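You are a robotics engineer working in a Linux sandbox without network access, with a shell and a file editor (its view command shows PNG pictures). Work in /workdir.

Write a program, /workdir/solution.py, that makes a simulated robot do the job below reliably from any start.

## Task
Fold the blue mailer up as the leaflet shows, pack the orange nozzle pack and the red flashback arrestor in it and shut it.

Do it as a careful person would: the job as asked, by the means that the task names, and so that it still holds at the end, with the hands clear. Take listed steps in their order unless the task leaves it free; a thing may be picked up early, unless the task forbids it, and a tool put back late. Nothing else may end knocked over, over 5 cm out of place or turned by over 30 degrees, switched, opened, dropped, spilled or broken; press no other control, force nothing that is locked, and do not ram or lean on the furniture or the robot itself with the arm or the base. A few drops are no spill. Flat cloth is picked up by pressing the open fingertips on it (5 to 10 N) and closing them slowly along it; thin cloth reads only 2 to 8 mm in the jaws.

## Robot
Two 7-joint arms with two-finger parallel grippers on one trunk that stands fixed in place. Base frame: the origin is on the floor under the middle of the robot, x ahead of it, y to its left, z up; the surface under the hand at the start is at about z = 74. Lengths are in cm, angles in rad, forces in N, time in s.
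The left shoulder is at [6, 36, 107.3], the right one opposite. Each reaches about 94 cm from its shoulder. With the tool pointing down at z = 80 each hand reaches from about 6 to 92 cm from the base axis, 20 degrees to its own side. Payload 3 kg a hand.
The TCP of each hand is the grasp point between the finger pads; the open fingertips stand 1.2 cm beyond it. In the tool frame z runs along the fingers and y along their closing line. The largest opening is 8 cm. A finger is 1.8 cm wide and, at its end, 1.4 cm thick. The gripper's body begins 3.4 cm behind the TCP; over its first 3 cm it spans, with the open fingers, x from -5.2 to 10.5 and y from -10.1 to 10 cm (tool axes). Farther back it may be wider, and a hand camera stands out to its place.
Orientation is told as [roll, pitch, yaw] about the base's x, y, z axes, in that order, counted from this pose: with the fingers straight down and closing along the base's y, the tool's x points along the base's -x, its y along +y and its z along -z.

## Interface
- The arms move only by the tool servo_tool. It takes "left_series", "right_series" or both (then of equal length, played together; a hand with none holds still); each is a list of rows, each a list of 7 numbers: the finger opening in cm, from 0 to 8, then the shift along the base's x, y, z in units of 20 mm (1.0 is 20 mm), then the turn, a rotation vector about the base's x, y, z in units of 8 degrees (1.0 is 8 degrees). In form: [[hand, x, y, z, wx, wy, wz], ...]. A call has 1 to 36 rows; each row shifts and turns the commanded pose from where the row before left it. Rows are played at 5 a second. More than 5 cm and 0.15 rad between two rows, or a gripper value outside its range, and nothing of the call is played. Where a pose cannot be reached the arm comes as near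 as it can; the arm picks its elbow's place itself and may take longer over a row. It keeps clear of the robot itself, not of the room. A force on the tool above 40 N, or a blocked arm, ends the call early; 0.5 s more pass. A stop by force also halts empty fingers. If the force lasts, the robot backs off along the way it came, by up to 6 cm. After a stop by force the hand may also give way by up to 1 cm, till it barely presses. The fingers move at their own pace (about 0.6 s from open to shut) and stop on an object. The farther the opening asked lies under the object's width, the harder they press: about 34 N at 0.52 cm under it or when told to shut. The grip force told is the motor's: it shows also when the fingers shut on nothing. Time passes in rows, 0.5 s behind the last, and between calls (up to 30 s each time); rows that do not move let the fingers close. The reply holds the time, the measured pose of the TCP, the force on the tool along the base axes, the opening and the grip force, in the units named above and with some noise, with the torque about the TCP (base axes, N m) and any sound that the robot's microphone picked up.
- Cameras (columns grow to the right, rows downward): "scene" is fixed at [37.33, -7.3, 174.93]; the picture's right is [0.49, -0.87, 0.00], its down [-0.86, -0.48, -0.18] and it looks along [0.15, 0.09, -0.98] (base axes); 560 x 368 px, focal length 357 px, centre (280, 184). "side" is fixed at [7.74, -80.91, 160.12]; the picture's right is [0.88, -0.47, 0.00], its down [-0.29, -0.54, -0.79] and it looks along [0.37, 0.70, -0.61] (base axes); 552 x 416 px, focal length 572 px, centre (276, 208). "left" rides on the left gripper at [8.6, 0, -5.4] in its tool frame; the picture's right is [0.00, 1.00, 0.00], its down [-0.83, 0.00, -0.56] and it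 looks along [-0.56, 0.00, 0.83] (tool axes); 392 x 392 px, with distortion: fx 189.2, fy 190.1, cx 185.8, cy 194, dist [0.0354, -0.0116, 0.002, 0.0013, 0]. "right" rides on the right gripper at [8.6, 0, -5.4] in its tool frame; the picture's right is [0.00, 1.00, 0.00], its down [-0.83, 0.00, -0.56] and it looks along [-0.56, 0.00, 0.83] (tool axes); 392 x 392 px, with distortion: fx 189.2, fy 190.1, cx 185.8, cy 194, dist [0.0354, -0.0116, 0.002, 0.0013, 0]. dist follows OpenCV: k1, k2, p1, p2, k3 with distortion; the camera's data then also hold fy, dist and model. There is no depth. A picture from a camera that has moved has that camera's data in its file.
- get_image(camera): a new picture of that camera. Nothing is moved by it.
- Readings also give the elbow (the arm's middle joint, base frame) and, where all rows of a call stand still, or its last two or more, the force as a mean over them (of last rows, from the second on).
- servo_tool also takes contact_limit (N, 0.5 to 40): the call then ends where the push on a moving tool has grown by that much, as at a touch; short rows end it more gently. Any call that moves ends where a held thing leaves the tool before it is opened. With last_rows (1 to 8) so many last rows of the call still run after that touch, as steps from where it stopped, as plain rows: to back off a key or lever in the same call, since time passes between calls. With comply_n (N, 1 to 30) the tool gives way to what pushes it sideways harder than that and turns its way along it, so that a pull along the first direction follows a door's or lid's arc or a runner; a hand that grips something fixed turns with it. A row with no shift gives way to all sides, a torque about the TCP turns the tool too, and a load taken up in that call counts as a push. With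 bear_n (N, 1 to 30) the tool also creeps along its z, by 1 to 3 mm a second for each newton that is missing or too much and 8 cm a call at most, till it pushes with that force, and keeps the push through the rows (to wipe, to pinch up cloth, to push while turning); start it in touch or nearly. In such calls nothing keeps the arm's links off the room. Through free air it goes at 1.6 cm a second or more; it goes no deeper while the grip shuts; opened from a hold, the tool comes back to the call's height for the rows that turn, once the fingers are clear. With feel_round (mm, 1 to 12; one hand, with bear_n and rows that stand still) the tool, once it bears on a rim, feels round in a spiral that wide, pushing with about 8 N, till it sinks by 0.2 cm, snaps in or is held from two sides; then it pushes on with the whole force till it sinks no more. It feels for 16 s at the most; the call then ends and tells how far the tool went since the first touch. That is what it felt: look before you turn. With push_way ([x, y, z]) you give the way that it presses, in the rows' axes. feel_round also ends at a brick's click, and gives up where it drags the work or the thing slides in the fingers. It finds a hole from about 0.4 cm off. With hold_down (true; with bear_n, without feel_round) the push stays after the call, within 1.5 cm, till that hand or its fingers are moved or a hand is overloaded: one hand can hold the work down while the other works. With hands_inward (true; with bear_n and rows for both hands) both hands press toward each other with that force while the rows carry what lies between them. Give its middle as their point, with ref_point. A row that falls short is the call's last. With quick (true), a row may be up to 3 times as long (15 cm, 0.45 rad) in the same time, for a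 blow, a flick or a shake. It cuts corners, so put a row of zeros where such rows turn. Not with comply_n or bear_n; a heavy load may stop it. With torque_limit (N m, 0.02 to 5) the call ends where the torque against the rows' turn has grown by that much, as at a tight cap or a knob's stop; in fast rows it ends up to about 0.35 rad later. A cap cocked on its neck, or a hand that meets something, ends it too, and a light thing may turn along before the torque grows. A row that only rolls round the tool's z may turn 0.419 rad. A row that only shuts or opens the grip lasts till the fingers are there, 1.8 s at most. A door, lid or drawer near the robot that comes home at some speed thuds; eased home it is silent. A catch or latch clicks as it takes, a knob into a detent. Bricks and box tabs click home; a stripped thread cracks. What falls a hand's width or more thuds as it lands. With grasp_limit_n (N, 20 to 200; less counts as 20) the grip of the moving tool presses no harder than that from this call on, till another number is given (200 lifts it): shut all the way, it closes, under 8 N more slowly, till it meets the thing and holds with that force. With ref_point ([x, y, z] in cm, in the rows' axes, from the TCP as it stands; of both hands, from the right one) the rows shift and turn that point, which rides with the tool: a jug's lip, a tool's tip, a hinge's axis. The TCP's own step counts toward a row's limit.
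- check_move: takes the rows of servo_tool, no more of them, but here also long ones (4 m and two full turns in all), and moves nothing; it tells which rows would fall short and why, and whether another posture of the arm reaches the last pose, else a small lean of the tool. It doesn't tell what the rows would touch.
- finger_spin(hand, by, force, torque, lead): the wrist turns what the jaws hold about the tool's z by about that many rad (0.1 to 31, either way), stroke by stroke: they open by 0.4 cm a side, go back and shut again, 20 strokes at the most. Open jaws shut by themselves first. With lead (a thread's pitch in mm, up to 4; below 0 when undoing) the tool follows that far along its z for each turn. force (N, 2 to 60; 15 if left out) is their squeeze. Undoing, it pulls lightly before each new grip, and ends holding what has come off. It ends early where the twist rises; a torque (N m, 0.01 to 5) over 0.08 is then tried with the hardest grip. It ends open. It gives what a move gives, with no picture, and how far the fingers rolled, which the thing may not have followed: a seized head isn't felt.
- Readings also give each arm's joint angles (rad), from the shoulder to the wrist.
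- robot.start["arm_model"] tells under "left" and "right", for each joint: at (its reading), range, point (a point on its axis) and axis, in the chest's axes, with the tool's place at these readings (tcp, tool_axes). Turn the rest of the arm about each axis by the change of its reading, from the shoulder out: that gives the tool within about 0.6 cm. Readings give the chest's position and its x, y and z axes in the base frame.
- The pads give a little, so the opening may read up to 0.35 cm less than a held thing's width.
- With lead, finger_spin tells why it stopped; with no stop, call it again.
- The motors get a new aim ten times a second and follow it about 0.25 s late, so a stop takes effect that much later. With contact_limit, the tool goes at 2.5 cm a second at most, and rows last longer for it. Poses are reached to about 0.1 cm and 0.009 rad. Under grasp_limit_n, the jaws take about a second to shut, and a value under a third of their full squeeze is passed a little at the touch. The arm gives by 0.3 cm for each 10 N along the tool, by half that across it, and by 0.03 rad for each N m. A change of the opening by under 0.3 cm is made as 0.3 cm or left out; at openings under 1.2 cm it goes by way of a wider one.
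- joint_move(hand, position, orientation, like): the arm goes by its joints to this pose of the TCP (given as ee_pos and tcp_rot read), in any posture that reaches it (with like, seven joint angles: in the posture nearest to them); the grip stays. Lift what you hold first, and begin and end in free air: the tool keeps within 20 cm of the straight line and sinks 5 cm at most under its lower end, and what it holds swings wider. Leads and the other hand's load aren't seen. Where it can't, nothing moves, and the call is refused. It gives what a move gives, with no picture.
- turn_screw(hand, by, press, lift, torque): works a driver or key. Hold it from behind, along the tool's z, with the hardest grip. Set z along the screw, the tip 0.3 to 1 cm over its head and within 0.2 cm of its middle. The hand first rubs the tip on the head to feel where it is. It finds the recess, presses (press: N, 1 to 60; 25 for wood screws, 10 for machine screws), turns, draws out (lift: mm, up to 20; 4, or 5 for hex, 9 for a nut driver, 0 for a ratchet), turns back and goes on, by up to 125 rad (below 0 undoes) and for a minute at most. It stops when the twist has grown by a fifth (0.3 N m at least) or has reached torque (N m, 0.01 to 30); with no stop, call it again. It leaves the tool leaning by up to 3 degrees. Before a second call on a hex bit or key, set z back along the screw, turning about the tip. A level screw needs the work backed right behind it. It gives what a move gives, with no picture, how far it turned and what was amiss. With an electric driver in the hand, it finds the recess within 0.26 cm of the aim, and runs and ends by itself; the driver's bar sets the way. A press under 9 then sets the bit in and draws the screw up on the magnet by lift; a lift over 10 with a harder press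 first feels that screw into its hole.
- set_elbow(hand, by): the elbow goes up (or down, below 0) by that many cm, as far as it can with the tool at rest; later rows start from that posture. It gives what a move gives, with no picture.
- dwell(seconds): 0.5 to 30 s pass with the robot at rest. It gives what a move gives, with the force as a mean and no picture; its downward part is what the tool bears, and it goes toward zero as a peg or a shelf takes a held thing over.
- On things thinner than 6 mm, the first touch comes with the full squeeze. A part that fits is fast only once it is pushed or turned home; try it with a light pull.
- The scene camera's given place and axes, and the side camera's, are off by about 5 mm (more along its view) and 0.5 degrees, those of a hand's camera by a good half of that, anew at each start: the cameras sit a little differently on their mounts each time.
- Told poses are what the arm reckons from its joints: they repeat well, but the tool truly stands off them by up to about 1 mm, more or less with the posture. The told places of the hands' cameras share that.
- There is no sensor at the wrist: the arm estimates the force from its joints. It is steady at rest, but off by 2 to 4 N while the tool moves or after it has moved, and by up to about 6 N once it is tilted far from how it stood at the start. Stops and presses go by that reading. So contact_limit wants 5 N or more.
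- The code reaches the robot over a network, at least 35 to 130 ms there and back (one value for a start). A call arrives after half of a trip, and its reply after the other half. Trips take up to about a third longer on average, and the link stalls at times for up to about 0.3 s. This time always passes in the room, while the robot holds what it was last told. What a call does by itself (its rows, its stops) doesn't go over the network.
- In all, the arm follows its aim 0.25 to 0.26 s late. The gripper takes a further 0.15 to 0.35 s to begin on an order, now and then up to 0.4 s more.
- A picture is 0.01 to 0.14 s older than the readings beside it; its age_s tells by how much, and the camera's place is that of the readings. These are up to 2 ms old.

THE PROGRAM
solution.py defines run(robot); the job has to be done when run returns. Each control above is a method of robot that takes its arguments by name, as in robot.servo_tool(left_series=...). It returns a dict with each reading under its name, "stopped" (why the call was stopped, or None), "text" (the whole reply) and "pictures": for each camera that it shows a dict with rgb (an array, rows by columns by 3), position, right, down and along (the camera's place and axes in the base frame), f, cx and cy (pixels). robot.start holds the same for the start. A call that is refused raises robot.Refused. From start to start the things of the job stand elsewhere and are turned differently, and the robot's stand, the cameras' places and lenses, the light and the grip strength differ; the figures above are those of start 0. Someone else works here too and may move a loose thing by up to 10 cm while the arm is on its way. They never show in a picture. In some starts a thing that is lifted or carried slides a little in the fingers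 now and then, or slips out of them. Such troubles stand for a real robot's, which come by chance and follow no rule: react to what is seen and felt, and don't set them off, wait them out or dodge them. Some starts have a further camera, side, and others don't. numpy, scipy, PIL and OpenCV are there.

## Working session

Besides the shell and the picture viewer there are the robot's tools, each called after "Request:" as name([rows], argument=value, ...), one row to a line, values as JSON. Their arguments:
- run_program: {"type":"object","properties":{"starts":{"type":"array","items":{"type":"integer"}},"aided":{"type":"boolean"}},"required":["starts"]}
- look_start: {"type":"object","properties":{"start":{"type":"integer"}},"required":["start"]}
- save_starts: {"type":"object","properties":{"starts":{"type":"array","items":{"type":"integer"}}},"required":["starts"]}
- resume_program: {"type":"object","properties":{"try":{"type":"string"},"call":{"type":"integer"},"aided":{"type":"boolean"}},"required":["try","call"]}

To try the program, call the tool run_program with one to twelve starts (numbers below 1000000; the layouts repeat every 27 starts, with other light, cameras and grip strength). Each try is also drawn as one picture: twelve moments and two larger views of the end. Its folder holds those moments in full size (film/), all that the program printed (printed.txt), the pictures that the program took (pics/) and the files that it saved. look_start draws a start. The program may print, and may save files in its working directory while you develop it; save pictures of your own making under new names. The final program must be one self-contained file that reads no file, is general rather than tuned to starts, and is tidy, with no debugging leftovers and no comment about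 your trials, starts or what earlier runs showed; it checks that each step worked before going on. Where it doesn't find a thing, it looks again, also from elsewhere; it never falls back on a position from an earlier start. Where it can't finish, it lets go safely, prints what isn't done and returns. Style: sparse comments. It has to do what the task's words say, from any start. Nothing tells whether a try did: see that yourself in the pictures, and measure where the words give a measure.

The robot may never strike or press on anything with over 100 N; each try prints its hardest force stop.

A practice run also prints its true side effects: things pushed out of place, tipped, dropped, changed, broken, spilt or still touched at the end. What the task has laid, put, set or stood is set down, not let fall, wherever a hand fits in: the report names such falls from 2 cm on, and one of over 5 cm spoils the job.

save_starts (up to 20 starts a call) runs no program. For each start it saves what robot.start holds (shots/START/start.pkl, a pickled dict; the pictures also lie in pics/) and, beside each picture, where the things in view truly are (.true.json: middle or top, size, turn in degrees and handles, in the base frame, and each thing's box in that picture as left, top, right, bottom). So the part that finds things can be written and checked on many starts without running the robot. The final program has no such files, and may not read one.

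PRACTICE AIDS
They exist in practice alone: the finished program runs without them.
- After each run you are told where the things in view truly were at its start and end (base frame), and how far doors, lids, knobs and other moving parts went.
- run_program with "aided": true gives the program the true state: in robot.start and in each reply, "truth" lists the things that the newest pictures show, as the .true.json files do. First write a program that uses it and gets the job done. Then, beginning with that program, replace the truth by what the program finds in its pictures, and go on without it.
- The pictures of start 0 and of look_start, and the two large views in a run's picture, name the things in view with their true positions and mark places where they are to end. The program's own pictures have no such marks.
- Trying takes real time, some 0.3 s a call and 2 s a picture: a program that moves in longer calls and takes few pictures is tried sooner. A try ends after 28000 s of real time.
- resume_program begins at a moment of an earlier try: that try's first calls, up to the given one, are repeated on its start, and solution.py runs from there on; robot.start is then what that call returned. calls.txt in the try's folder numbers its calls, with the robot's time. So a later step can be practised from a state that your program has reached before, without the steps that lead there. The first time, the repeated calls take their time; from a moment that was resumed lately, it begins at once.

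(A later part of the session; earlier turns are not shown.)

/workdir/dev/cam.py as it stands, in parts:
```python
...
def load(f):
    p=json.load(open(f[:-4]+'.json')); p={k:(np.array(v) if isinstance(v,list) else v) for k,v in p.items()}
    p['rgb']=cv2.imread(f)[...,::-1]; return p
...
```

```bash
cd /workdir; cat dev/geo.py; cat dev/kin.py; cat dev/cam.py; cat dev/v.py; cat tr.py
```

```text
"""Convex-part model of arms and mailer, distances (MuJoCo as a geometry engine) and a small renderer."""
import numpy as np, cv2, mujoco
from scipy.spatial import ConvexHull
from scipy.spatial.transform import Rotation as Rot
from kin import fk, M, ik
D=np.pi/180
def box(x,y,z): return np.array([[a,b,c] for a in x for b in y for c in z],float)
def cyl(a,b,r,r2=None,n=12):
    a=np.array(a,float);b=np.array(b,float);d=(b-a)/np.linalg.norm(b-a);u=np.cross(d,[.3,.5,.81]);u/=np.linalg.norm(u);v=np.cross(d,u)
    c=np.array([np.cos(t)*u+np.sin(t)*v for t in np.arange(n)*2*np.pi/n]); return np.vstack([a+r*c,b+(r2 or r)*c])
cu,cv_=np.array([.83,0,.56]),np.array([.56,0,-.83])
HAND={'body':np.vstack([box((-1.3,1.3),(-9.5,9.5),[-3.45]),box((-1.9,1.9),(-6,6),[-3.45]),box((-1.8,1.8),(-10.1,10.1),[-4.4,-9]),box((-3.1,3.1),(-3,3),[-9,-10])]),
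 'blk':box((-5.25,-2.4),(-1.7,1.7),(-4.6,-10)),
 'cam':np.array([np.array([8.55,y,-5.35])+a*cu+b*cv_ for y in(-1.5,1.5) for a in(-1.15,1.15) for b in (0,2.9)]),
 'rod':cyl((9.4,0,-6.7),(2,0,-10.5),0.6,n=6),
 'l7':cyl((0,0,-10),(0,0,-15.6),4.4),'wing':np.vstack([box([0],(-4,4),(-10.6,-14.8)),box([-8.9],(-2.7,2.7),(-11,-14.3))]),
 'plug':box((-1,1),(-9.5,9.5),(-9,-11.5))}
def finger(s): return {'tip':box((-.9,.9),(0,s*1.43),(-.65,1.22)),'shank':np.vstack([box((-.9,.9),(s*.7,s*1.43),[-.6]),box((-1,1),(s*1.3,s*2.65),(-2.3,-3.5))])}
def arm_parts(h):
    q=M[h]['at']; p,R,P,Ax,T=fk(h,q); w=P[4]; a6=Ax[5]*np.sign(Ax[5][1])*(1 if h=='right' else -1); z=R[:,2]
    d=Ax[4]*np.sign(Ax[4]@(w-P[3])); j7=p-20.7*z
    parts={'l6a':(5,cyl(p-15.6*z,p-28.8*z,4.4)),'l6b':(5,np.vstack([cyl(w-5.4*a6,w+3.6*a6,4.9),cyl(j7+3*z,j7-3*z,4.2)])),
      'l5w':(4,np.vstack([cyl(w+3.6*a6,w+10.5*a6,5.2),cyl(w+10.5*a6,w+13*a6,5.2,3.5)])),'l5f':(4,np.vstack([cyl(w+5.5*a6,w+11.5*a6,4),cyl(w-24*d+2*a6,w-22*d+2*a6,5)])),
      'l5u':(4,cyl(w-38*d,w-22*d,6)),'elb':(3,cyl(P[3]-11*Ax[3],P[3]+11*Ax[3],6)),'up':(2,cyl(P[1],P[2],6.5))}
    out={}
    for k,(i,V) in parts.items(): Ri,ti=T[i]; out[k]=(i,(V-ti)@Ri)
    return out
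ARM={h:arm_parts(h) for h in M}
def slab(poly): return np.array([[x,y,z] for x,y in poly for z in(-.15,.15)])
def mir(poly,s): return [(x,s*y) for x,y in poly]
rectp=lambda x0,x1,y0,y1:[(x0,y0),(x1,y0),(x1,y1),(x0,y1)]
# name: parent, pivot, axis, outline
PAN={'floor':(None,None,None,rectp(-6.15,6.15,-9.8,9.8)),'F':('floor',(-6.15,0),(0,1),rectp(-12.45,-6.15,-9.5,9.5)),'B':('floor',(6.15,0),(0,-1),rectp(6.15,12.45,-9.5,9.5)),
 'Lid':('B',(12.45,0),(0,-1),rectp(12.45,24.35,-8.7,8.7)),'T':('Lid',(24.35,0),(0,-1),[(24.35,-8.4),(28.5,-8.2),(30.05,-6.9),(30.05,6.9),(28.5,8.2),(24.35,8.4)])}
for c,s in (('l',1),('r',-1)):
    ear=[(6.45,9.5),(6.45,14.7),(6.9,15.25),(10.7,15.25),(12.15,12.6),(12.25,9.5)]
    PAN[c+'Fe']=('F',(0,s*9.5),(s,0),mir([(-x,y) for x,y in ear],s)); PAN[c+'Be']=('B',(0,s*9.5),(s,0),mir(ear,s))
    PAN[c+'O']=('floor',(0,s*9.8),(s,0),mir(rectp(-6.15,6.15,9.8,16.1),s)); PAN[c+'T']=(c+'O',(0,s*16.1),(s,0),mir(rectp(-5.8,5.8,16.1,16.8),s))
    PAN[c+'I']=(c+'T',(0,s*16.8),(s,0),mir([(-5.8,16.8),(5.8,16.8),(5.65,23),(-5.65,23)],s))
    PAN[c+'W']=('Lid',(0,s*8.7),(s,0),mir([(12.6,8.7),(13.1,10.2),(14.8,12.2),(17.4,14.1),(21.9,14.2),(23.7,8.7)],s))
def panel_frames(O,yaw,ang):
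    out={'floor':(Rot.from_euler('z',yaw*D).as_matrix(),np.array([O[0],O[1],74.15]))}
    for k,(par,pv,ax,_) in PAN.items():
        if par is None: continue
        R,t=out[par]; Q=Rot.from_rotvec(np.r_[ax,0]*ang.get(k,0)*D).as_matrix(); pv=np.r_[pv,0]
        out[k]=(R@Q,t+R@(pv-Q@pv))
    return out
V={}
for h in M:
    for k,v in HAND.items(): V[h[0]+'.'+k]=v
    for s,c in ((1,'+'),(-1,'-')):
        for k,v in finger(s).items(): V[h[0]+'.'+k+c]=v
    for k,(i,v) in ARM[h].items(): V[h[0]+'.'+k]=v
for k in PAN: V[k]=slab(PAN[k][3])
V['table']=box((-18.3,52),(-60,60),(-4,-.15)); V['leaflet']=np.array([[34,y,-.15] for y in(-22,22)]+[[46,y,z] for y in(-22,22) for z in(-.15,27)])
V['plate']=box((-20,17),(-50,50),(70,74))
NAMES=list(V); IDX={k:i for i,k in enumerate(NAMES)}
xml='<mujoco><asset>'+''.join(f'<mesh name="m{i}" vertex="{" ".join("%.5f"%x for x in (V[k]/100).ravel())}"/>' for i,k in enumerate(NAMES))+'</asset><worldbody>'+''.join(f'<body mocap="true"><geom type="mesh" mesh="m{i}"/></body>' for i in range(len(NAMES)))+'</worldbody></mujoco>'
m=mujoco.MjModel.from_xml_string(xml); d=mujoco.MjData(m)
def frames(q,g,O,yaw,ang,O0=None):
    F=panel_frames(O,yaw,ang); O0=O if O0 is None else O0
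    F['table']=F['leaflet']=(np.eye(3),np.array([O0[0],O0[1],74.15])); F['plate']=(np.eye(3),np.zeros(3))
    for h in q:
        p,R,P,Ax,T=fk(h,q[h])
        for k in HAND: F[h[0]+'.'+k]=(R,p)
        for s,c in ((1,'+'),(-1,'-')):
            for k in('tip','shank'): F[h[0]+'.'+k+c]=(R,p+R[:,1]*s*g[h]/2)
        for k,(i,v) in ARM[h].items(): F[h[0]+'.'+k]=T[i]
    return F
def setf(F):
    for k,(R,t) in F.items():
        d.mocap_pos[IDX[k]]=t/100; mujoco.mju_mat2Quat(d.mocap_quat[IDX[k]],np.ascontiguousarray(R).ravel())
L=[k for k in NAMES if k[:2]=='l.']; Rr=[k for k in NAMES if k[:2]=='r.']; CARD=list(PAN)
def dists(As,Bs,mx=4):
    ia=[IDX[a] for a in As]; ib=[IDX[b] for b in Bs]
    gap=np.linalg.norm(d.geom_xpos[ia][:,None]-d.geom_xpos[ib][None],axis=2)-m.geom_rbound[ia][:,None]-m.geom_rbound[ib][None]
    out=[]
    for i,j in zip(*np.nonzero(gap<mx/100)):
        x=mujoco.mj_geomDistance(m,d,ia[i],ib[j],mx/100,None)*100
        if x<mx-1e-6: out.append((round(x,2),As[i],Bs[j]))
    return sorted(out)
HULL={k:ConvexHull(v) for k,v in V.items()}
def render(F,eye,at,f=900,size=(520,440),skip=('plate',),cam=None,ortho=None):
    if cam is None:
        eye=np.array(eye,float); al=at-eye; al/=np.linalg.norm(al); ri=np.cross(al,[0,0,1.]) if abs(al[2])<.999 else np.array([0,-1.,0]); ri/=np.linalg.norm(ri); dn=np.cross(al,ri); cx,cy=size[0]/2,size[1]/2
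    else: eye,al,ri,dn,f,cx,cy=[cam[k] for k in('position','along','right','down','f','cx','cy')]; size=cam['rgb'].shape[1::-1]
    W,H=size; zb=np.zeros((H,W)); im=np.full((H,W,3),255,np.uint8); idb=np.zeros((H,W),int); C=np.array([ri,dn,al])
    for n,(k,(R,t)) in enumerate(F.items()):
        if k in skip or k[2:] in skip: continue
        X=(V[k]@R.T+t-eye)@C.T; col=np.array((200,130,60) if k in PAN else (120,160,200) if k=='table' else (170,230,170) if k[:2]=='l.' else (180,180,245) if k[:2]=='r.' else (220,220,220))
        if 'tip' in k: col=col*.55
        for tri,eq in zip(HULL[k].simplices,HULL[k].equations):
            nn=C@R@eq[:3]; P=X[tri]
            if nn@P[0]>0 or P[:,2].min()<1: continue
            u=P[:,:2]/P[:,2:]*f+[cx,cy]; x0,y0=np.maximum(np.floor(u.min(0)).astype(int),0); x1,y1=np.minimum(np.ceil(u.max(0)).astype(int)+1,[W,H])
            if x1<=x0 or y1<=y0: continue
            mk=np.zeros((y1-y0,x1-x0),np.uint8); cv2.fillConvexPoly(mk,np.round((u-[x0,y0])*16).astype(np.int32),1,shift=4)
            yy,xx=np.nonzero(mk); yy+=y0; xx+=x0; iz=(nn[0]*(xx-cx)/f+nn[1]*(yy-cy)/f+nn[2])/(nn@P[0]); iz=np.clip(iz,1/P[:,2].max(),1/P[:,2].min()); ok=iz>zb[yy,xx]
            yy,xx=yy[ok],xx[ok]; zb[yy,xx]=iz[ok]; im[yy,xx]=col*(.6+.4*abs(nn@np.array([.3,.5,.81]))); idb[yy,xx]=n+1
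    e=(idb!=np.roll(idb,1,0))|(idb!=np.roll(idb,1,1)); im[e]=40
    return im,e
import numpy as np, pickle
from scipy.spatial.transform import Rotation as Rot
ST=pickle.load(open('/workdir/shots/0/start.pkl','rb')); AM=ST['arm_model']; CH=np.array([0,0,107.3])
def rod(a,t):
    K=np.array([[0,-a[2],a[1]],[a[2],0,-a[0]],[-a[1],a[0],0]]); return np.eye(3)+np.sin(t)*K+(1-np.cos(t))*K@K
M={h:{k:np.array(v,float) for k,v in AM[h].items()} for h in AM}
for h in M: M[h]['axis']/=np.linalg.norm(M[h]['axis'],axis=1)[:,None]
def fk(h,q):
    m=M[h]; R=np.eye(3); t=np.zeros(3); P=[];Ax=[];T=[]
    for i in range(7):
        p=R@m['point'][i]+t; a=R@m['axis'][i]; P.append(p+CH); Ax.append(a)
        Ri=rod(a,q[i]-m['at'][i]); R=Ri@R; t=Ri@(t-p)+p; T.append((R,t+CH))
    return R@m['tcp']+t+CH, R@m['tool_axes'].T, np.array(P), np.array(Ax), T
def ik(h,p,R,q0,it=60,pull=0.0):
    q=np.array(q0,float); lo,hi=M[h]['range'].T; mid=(lo+hi)/2
    for _ in range(it):
        pc,Rc,P,Ax,_T=fk(h,q)
        e=np.r_[(p-pc)/30,Rot.from_matrix(R@Rc.T).as_rotvec()]
        if np.linalg.norm(e)<3e-4: break
        J=np.vstack([np.cross(Ax,pc-P).T/30,Ax.T])
        w=np.clip(np.minimum(q-lo,hi-q)/0.4,0.03,1); 
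        dq=w*(J.T@np.linalg.solve((J*w)@J.T+1e-4*np.eye(6),e))
        n=np.abs(dq).max(); q=np.clip(q+dq*min(1,0.3/n),lo,hi)
    pc,Rc,P,Ax,_T=fk(h,q)
    return q,np.linalg.norm(p-pc)+30*np.linalg.norm(Rot.from_matrix(R@Rc.T).as_rotvec())
import numpy as np, cv2, json, pickle
def load(f):
    p=json.load(open(f[:-4]+'.json')); p={k:(np.array(v) if isinstance(v,list) else v) for k,v in p.items()}
    p['rgb']=cv2.imread(f)[...,::-1]; return p
def proj(p,X):
    d=np.asarray(X,float)-p['position']; z=d@p['along']; x=d@p['right']/z; y=d@p['down']/z
    if 'dist' in p:
        k1,k2,p1,p2,k3=p['dist']; r2=np.minimum(x*x+y*y,3); f=1+k1*r2+k2*r2*r2+k3*r2**3
        x,y=x*f+2*p1*x*y+p2*(r2+2*x*x),y*f+p1*(r2+2*y*y)+2*p2*x*y
    u=np.stack([p['f']*x+p['cx'],p.get('fy',p['f'])*y+p['cy']],-1)
    u[z<=0]=-1e4
    return u
def rect(p,O,xr,yr,z,res):
    xs=np.arange(xr[1],xr[0],-res); ys=np.arange(yr[1],yr[0],-res)
    X,Y=np.meshgrid(xs,ys,indexing='ij'); P=np.stack([X+O[0],Y+O[1],np.full_like(X,z)],-1)
    u=proj(p,P).astype(np.float32)
    return cv2.remap(np.ascontiguousarray(p['rgb']),u[...,0],u[...,1],cv2.INTER_CUBIC)
import sys,glob,cv2,numpy as np,os
# usage: v.py run pattern cols scale
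run=sys.argv[1]; d=sorted(glob.glob(f'/workdir/runs/{run}*'))[-1] if run!='-' else sorted(glob.glob('/workdir/runs/*'))[-1]
fs=[]
for p in sys.argv[2].split(','): fs+=sorted(glob.glob(f'{d}/{p}.png' if '/' in p else f'{d}/pics/{p}.png'))
cols=int(sys.argv[3]); sc=float(sys.argv[4])
crop=[int(x) for x in sys.argv[5].split(',')] if len(sys.argv)>5 else None
ims=[]
for f in fs:
    im=cv2.imread(f)
    if crop: im=im[crop[1]:crop[3],crop[0]:crop[2]]
    im=cv2.resize(im,None,fx=sc,fy=sc,interpolation=cv2.INTER_CUBIC if sc>1 else cv2.INTER_AREA)
    if im.mean()<90: im=(255*(im/255.)**0.75).astype(np.uint8)
    cv2.putText(im,os.path.basename(f)[:-4],(4,14),0,0.5,(0,255,255),1); ims.append(im)
H=max(i.shape[0] for i in ims); W=max(i.shape[1] for i in ims)
rows=(len(ims)+cols-1)//cols; out=np.zeros((rows*H,cols*W,3),np.uint8)
for k,i in enumerate(ims): out[k//cols*H:k//cols*H+i.shape[0],k%cols*W:k%cols*W+i.shape[1]]=i
cv2.imwrite('/workdir/viz/a.png',out); print(d,len(fs),out.shape)
import json,glob,pickle
def truth(s):
    d={}
    for f in glob.glob(f'shots/{s}/pics/*.true.json'):
        for t in json.load(open(f))['things']: d[t['name']]=t
    return d
if __name__=='__main__':
  for s in range(27):
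    d=truth(s); st=pickle.load(open(f'shots/{s}/start.pkl','rb'))
    print(s,[ (k,d[k].get('centre',d[k].get('top')),d[k]['size'],d[k]['yaw']) for k in d if 'size' in d[k] and 'inside' not in k], list(st['pictures']), st['chest position'], st['chest axes'][0])
```

View /workdir/start0/pics/000_scene.png

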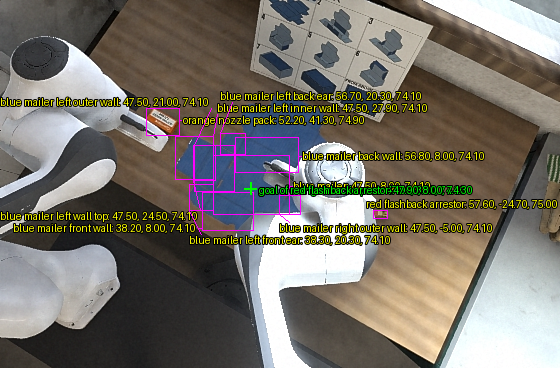

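View /workdir/start0/pics/000_side.png

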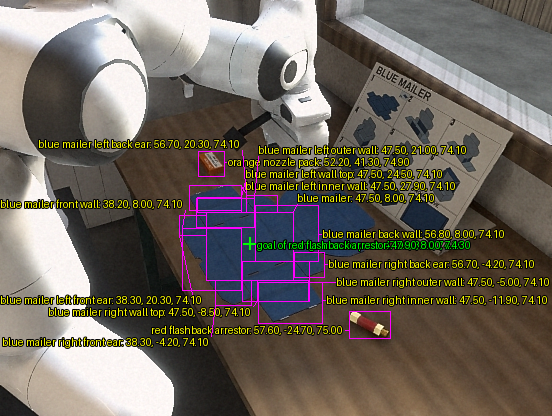

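```bash
cd /workdir; cat dev/e5.py; cat runs/012_start0/printed.txt | cut -c1-260 | tail -60; ls viz; ls runs/012_start0; cat dev/t.py | head -30
```

```text
def run(robot):
    b=Bot(robot); c=b.tr['blue mailer']['centre']; O=b.O=A(c[0],c[1],74.0)
    b.pic('scene')
    for name,Rr,g,off,pt,d,L,pre,hp,Rl in (('side',rx(2.5)@R0,8,-4.05,A(0,-23,0),A(0,1,0),13.2,0.4,A(0,4,0),rz(-90)@R0),('wing',R0,0,1.43,A(19.5,-14.2,0),A(0,1,0),5.5,0.3,A(14,6,0),rz(-90)@R0),('front',R0,0,0.9,A(-12.45,-3,0),A(1,0,0),6.3,0.6,A(14,1,0),R0)):
        m=b.tr['blue mailer']; c=m['centre']; yaw=m['yaw']+90; O=b.O=A(c[0],c[1],74.0); Q=rz(yaw); Rr=Q@Rr
        P=O+Q@(pt-d*off)+A(0,0,tipz(Rr,g)-0.0); d=Q@d
        b.go(left=(b.cmd['left'][0]+A(0,0,4),),right=(b.cmd['right'][0]+A(0,0,2),))
        b.go(left=[(O+hp+A(0,0,6),Rl,8),(O+hp+A(0,0,2),)],right=(P-d+A(0,0,7),Rr,g),v=3,hold=1)
        b.go(left=(O+hp+A(0,0,1.52-0.5),),v=0.3,hold=2)
        b.go(right=[(P-0.6*d+A(0,0,.5),),(P-0.6*d,)],v=1.5,hold=2); b.st(name)
        b.go(right=(P+pre*d,),v=0.2,hold=2); b.st('push'); b.ang()
        b.go(right=[(P+d*(pre+h*0.15+L-np.sqrt(L*L-h*h))+A(0,0,h),) for h in (.6,1.2,1.8,2.4)],v=1); b.st('up'); b.ang()
        b.go(right=(None,),hold=5); b.st('stay',['right']); b.ang()
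        b.go(right=[(b.cmd['right'][0]-2.5*d+A(0,0,1),),(b.cmd['right'][0]-2.5*d+A(0,0,5),)]); b.ang('rel')
[5] side t=9.3 | l p[0.02 4.03 1.53] e[0.02 0.03 0.51] F[-4.91  1.04 13.99] g7.98 | r p[ -0.03 -19.56   1.51] e[-0.03 -0.01  0.05] F[ 0.3  -0.05 -0.26] g8.01
[6] push t=11.3 | l p[0.04 4.04 1.53] e[0.04 0.04 0.51] F[-4.27  1.73 13.8 ] g7.98 | r p[  0.01 -18.85   1.52] e[ 0.01 -0.3   0.06] F[-0.29 -7.07  1.49] g8.01
      ([47.5, 8.0, 74.1], -90.0, 0)
[7] up t=12.7 | l p[0.08 4.07 1.52] e[0.08 0.07 0.5 ] F[-3.2  1.7 13.1] g7.98 | r p[ -0.01 -18.02   3.97] e[-0.01 -0.05  0.11] F[-0.8  0.2 -0.7] g8.01
     rT=1 rI=1 ([47.5, 8.2, 74.1], -90.0, 0)
[8] stay t=14.5 | r p[  0.   -18.03   3.97] e[ 0.   -0.06  0.11] F[-0.78  0.28 -0.59] g8.01
     rT=1 rI=1 ([47.5, 8.2, 74.1], -90.0, 0)
    rel rT=1 rI=1 ([47.5, 8.2, 74.1], -90.0, 0)
[13] wing t=23.5 | l p[14.1   5.93  1.5 ] e[ 0.1  -0.07  0.48] F[-4.57  1.09 12.11] g8.01 | r p[ 19.5  -16.26   1.29] e[ 0.   -0.03  0.07] F[-0.37  0.25 -0.11] g0.0
[14] push t=25.5 | l p[14.11  5.94  1.5 ] e[ 0.11 -0.06  0.48] F[-4.33  1.31 11.99] g8.01 | r p[ 19.57 -15.48   1.27] e[ 0.07 -0.15  0.05] F[ 0.02 -1.57 -0.73] g0.0
     rT=1 ([47.6, 8.1, 74.2], -90.0, 0)
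[15] up t=26.9 | l p[14.13  5.97  1.5 ] e[ 0.13 -0.03  0.48] F[-4.2  2.6 11.8] g8.01 | r p[ 19.64 -14.79   3.78] e[ 0.14 -0.37  0.16] F[ 0.9 -6.4  0.5] g0.0
     rT=1 rW=28 ([47.6, 8.1, 74.2], -90.0, 0)
[16] stay t=28.7 | r p[ 19.64 -14.78   3.79] e[ 0.14 -0.36  0.17] F[ 0.96 -6.46  0.46] g0.0
     rT=1 rW=28 ([47.6, 8.1, 74.2], -90.0, 0)
    rel rT=1 rI=1 rW=9 ([47.6, 8.1, 74.2], -90.0, 0)
  STOP stopped in row 9 (right hand): the force on the tool passed its limit at 40 N (the reading
  STOP stopped in row 19 (left hand): the force on the tool passed its limit at 40 N (the reading
[21] front t=42.6 | l p[14.63  2.36  1.89] e[ 0.    0.19 -0.09] F[-1.34 -0.33  1.19] g7.98 | r p[-13.64  -3.98   1.49] e[ 0.31 -0.98  0.27] F[ 3.45 -6.48 22.85] g0.03
[22] push t=44.9 | l p[14.64  2.36  1.9 ] e[ 0.01  0.19 -0.08] F[-0.01 -0.07  0.77] g8.01 | r p[-13.15  -3.79   1.51] e[-0.4  -0.79  0.29] F[-11.63  -2.52  24.64] g0.03
     rT=1 rW=9 ([47.6, 8.4, 74.2], -91.0, 0)
[23] up t=46.3 | l p[14.67  2.37  1.88] e[ 0.04  0.2  -0.1 ] F[-0.3  0.6  1.6] g8.01 | r p[-11.94  -4.06   2.97] e[-0.03 -1.06 -0.65] F[ 0.8 -0.9 -1.2] g0.0
     rT=1 rW=9 ([47.8, 8.3, 74.2], -91.0, 0)
[24] stay t=48.1 | r p[-11.93  -4.05   2.98] e[-0.02 -1.05 -0.64] F[ 0.76 -0.85 -1.24] g0.0
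     rT=1 rW=9 ([47.8, 8.3, 74.2], -91.0, 0)
    rel rW=9 ([47.8, 8.3, 74.2], -91.0, 0)
a.png
all0.png
all1.png
all2.png
b.png
s0_left.png
s0_right.png
s0_scene.png
s0_side.png
calls.txt
film
film.png
pics
printed.txt
solution.py
import sys; sys.path.insert(0,'/workdir'); sys.path.insert(0,'/workdir/dev')
from geo import *; import pickle; from tr import truth
ims=[]
for s,c in ((0,'side'),(2,'scene'),(8,'side'),(9,'scene')):
    st=pickle.load(open(f'/workdir/shots/{s}/start.pkl','rb')); O=truth(s)['blue mailer']['centre']
    F=frames({h:st[h+'_joint angles'] for h in M},{'left':8,'right':8},O,0,{})
    cam=st['pictures'][c]; im,e=render(F,None,None,cam=cam,skip=()); o=cam['rgb'][...,::-1].copy(); o[e]=(0,0,255)
    ims.append(cv2.resize(o,(760,540)))
cv2.imwrite('/workdir/viz/a.png',np.vstack([np.hstack(ims[:2]),np.hstack(ims[2:])]))
```

```bash
cd /workdir; python3 -c "
import json
for t in json.load(open('shots/0/pics/000_scene.true.json'))['things']: print(t)
" | cut -c1-420; ls shots/0/pics; python3 -c "
import pickle
s=pickle.load(open('/workdir/shots/0/start.pkl','rb'));print(s['arm_model']['right'])"
```

```text
{'name': 'blue mailer', 'centre': [47.5, 8.0, 74.1], 'size': [19.6, 12.3, 0.3], 'yaw': -90.0, 'tilt': 0, 'foot_top_z': [74.0, 74.3], 'box': [213, 155, 289, 214]}
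{'name': 'orange nozzle pack', 'centre': [52.2, 41.3, 74.9], 'size': [8.5, 4.2, 1.9], 'yaw': 89.0, 'tilt': 0, 'foot_top_z': [74.0, 75.9], 'box': [146, 108, 179, 135]}
{'name': 'blue mailer inside', 'top': [47.9, 8.0, 74.3], 'size': [15.2, 9.6], 'yaw': -90.0}
{'name': 'red flashback arrestor', 'centre': [57.6, -24.7, 75.0], 'size': [7.9, 2.2, 1.9], 'yaw': -64.0, 'tilt': 0, 'foot_top_z': [74.0, 75.9], 'box': [373, 210, 387, 218]}
{'name': 'blue mailer left inner wall', 'centre': [47.5, 27.9, 74.1], 'handles': [[47.5, 30.3, 74.1]], 'moves': 'turns', 'axis': [1.0, 0.0, 0.0], 'pivot': [47.5, 24.8, 74.1], 'now': 0.0, 'shut_open': [90.0, 0.0], 'box': [175, 136, 213, 179]}
{'name': 'blue mailer left wall top', 'centre': [47.5, 24.5, 74.1], 'moves': 'turns', 'axis': [1.0, 0.0, 0.0], 'pivot': [47.5, 24.1, 74.1], 'now': 0.0, 'shut_open': [90.0, 0.0], 'box': [193, 145, 215, 180]}
{'name': 'blue mailer right wall top', 'centre': [47.5, -8.5, 74.1], 'moves': 'turns', 'axis': [-1.0, 0.0, 0.0], 'pivot': [47.5, -8.1, 74.1], 'now': 0.0, 'shut_open': [90.0, 0.0]}
{'name': 'blue mailer right outer wall', 'centre': [47.5, -5.0, 74.1], 'moves': 'turns', 'axis': [-1.0, 0.0, 0.0], 'pivot': [47.5, -1.8, 74.1], 'now': 0.0, 'shut_open': [90.0, 0.0], 'box': [279, 195, 300, 214]}
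{'name': 'blue mailer right inner wall', 'centre': [47.5, -11.9, 74.1], 'handles': [[47.5, -14.2, 74.1]], 'moves': 'turns', 'axis': [-1.0, 0.0, 0.0], 'pivot': [47.5, -8.8, 74.1], 'now': 0.0, 'shut_open': [90.0, 0.0]}
{'name': 'blue mailer left outer wall', 'centre': [47.5, 21.0, 74.1], 'moves': 'turns', 'axis': [1.0, 0.0, 0.0], 'pivot': [47.5, 17.8, 74.1], 'now': 0.0, 'shut_open': [90.0, 0.0], 'box': [194, 145, 234, 191]}
{'name': 'blue mailer left front ear', 'centre': [38.3, 20.3, 74.1], 'handles': [[38.7, 22.5, 74.1]], 'moves': 'turns', 'axis': [1.0, 0.0, 0.0], 'pivot': [38.1, 17.5, 74.1], 'now': -0.0, 'shut_open': [90.0, 0.0], 'box': [189, 184, 213, 210]}
{'name': 'blue mailer right back ear', 'centre': [56.7, -4.2, 74.1], 'handles': [[56.3, -6.4, 74.1]], 'moves': 'turns', 'axis': [-1.0, 0.0, 0.0], 'pivot': [56.9, -1.5, 74.1], 'now': 0.0, 'shut_open': [90.0, 0.0]}
{'name': 'blue mailer right front ear', 'centre': [38.3, -4.2, 74.1], 'handles': [[38.7, -6.4, 74.1]], 'moves': 'turns', 'axis': [-1.0, 0.0, 0.0], 'pivot': [38.1, -1.5, 74.1], 'now': -0.0, 'shut_open': [90.0, 0.0]}
{'name': 'blue mailer left back ear', 'centre': [56.7, 20.3, 74.1], 'handles': [[56.3, 22.5, 74.1]], 'moves': 'turns', 'axis': [1.0, 0.0, 0.0], 'pivot': [56.9, 17.5, 74.1], 'now': 0.0, 'shut_open': [90.0, 0.0], 'box': [220, 133, 245, 154]}
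{'name': 'blue mailer back wall', 'centre': [56.8, 8.0, 74.1], 'moves': 'turns', 'axis': [0.0, -1.0, 0.0], 'pivot': [53.6, 8.0, 74.1], 'now': -0.0, 'shut_open': [90.0, 0.0], 'box': [235, 137, 298, 172]}
{'name': 'blue mailer front wall', 'centre': [38.2, 8.0, 74.1], 'moves': 'turns', 'axis': [0.0, 1.0, 0.0], 'pivot': [41.3, 8.0, 74.1], 'now': 0.0, 'shut_open': [90.0, 0.0], 'box': [202, 192, 253, 230]}
000_left.json
000_left.png
000_left.true.json
000_right.json
000_right.png
000_right.true.json
000_scene.json
000_scene.png
000_scene.true.json
000_side.json
000_side.png
000_side.true.json
{'at': [0.48607, -0.12287, 0.09966, 2.23629, 0.01379, 1.02765, 0.57631], 'range': [[-2.86234, 2.86234], [-1.72788, 1.72788], [-2.86234, 2.86234], [0.10472, 3.03687], [-2.86234, 2.86234], [-0.57596, 3.12414], [-3.64774, 2.07694]], 'point': [[6.0, -36.0, 0.0], [6.0, -36.0, 0.0], [2.58, -37.81, 31.36], [9.4, -33.28, 32.37], [40.44, -12.9, 19.58], [40.44, -12.9, 19.58], [47.82, -8.1, 8.88]], 'axis': [[0.0, 0.0, 1.0], [-0.4672, 0.8842, 0.0], [-0.1083, -0.0572, 0.9925], [-0.5521, 0.8337, -0.0122], [0.7171, 0.4674, -0.517], [-0.5462, 0.8377, -0.0003], [0.0, -0.0004, -1.0]], 'slides': [False, False, False, False, False, False, False], 'tcp': [47.82, -8.1, -1.12], 'tool_axes': [[-1.0, -0.0015, 0.0], [-0.0015, 1.0, -0.0004], [0.0, -0.0004, -1.0]]}
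```

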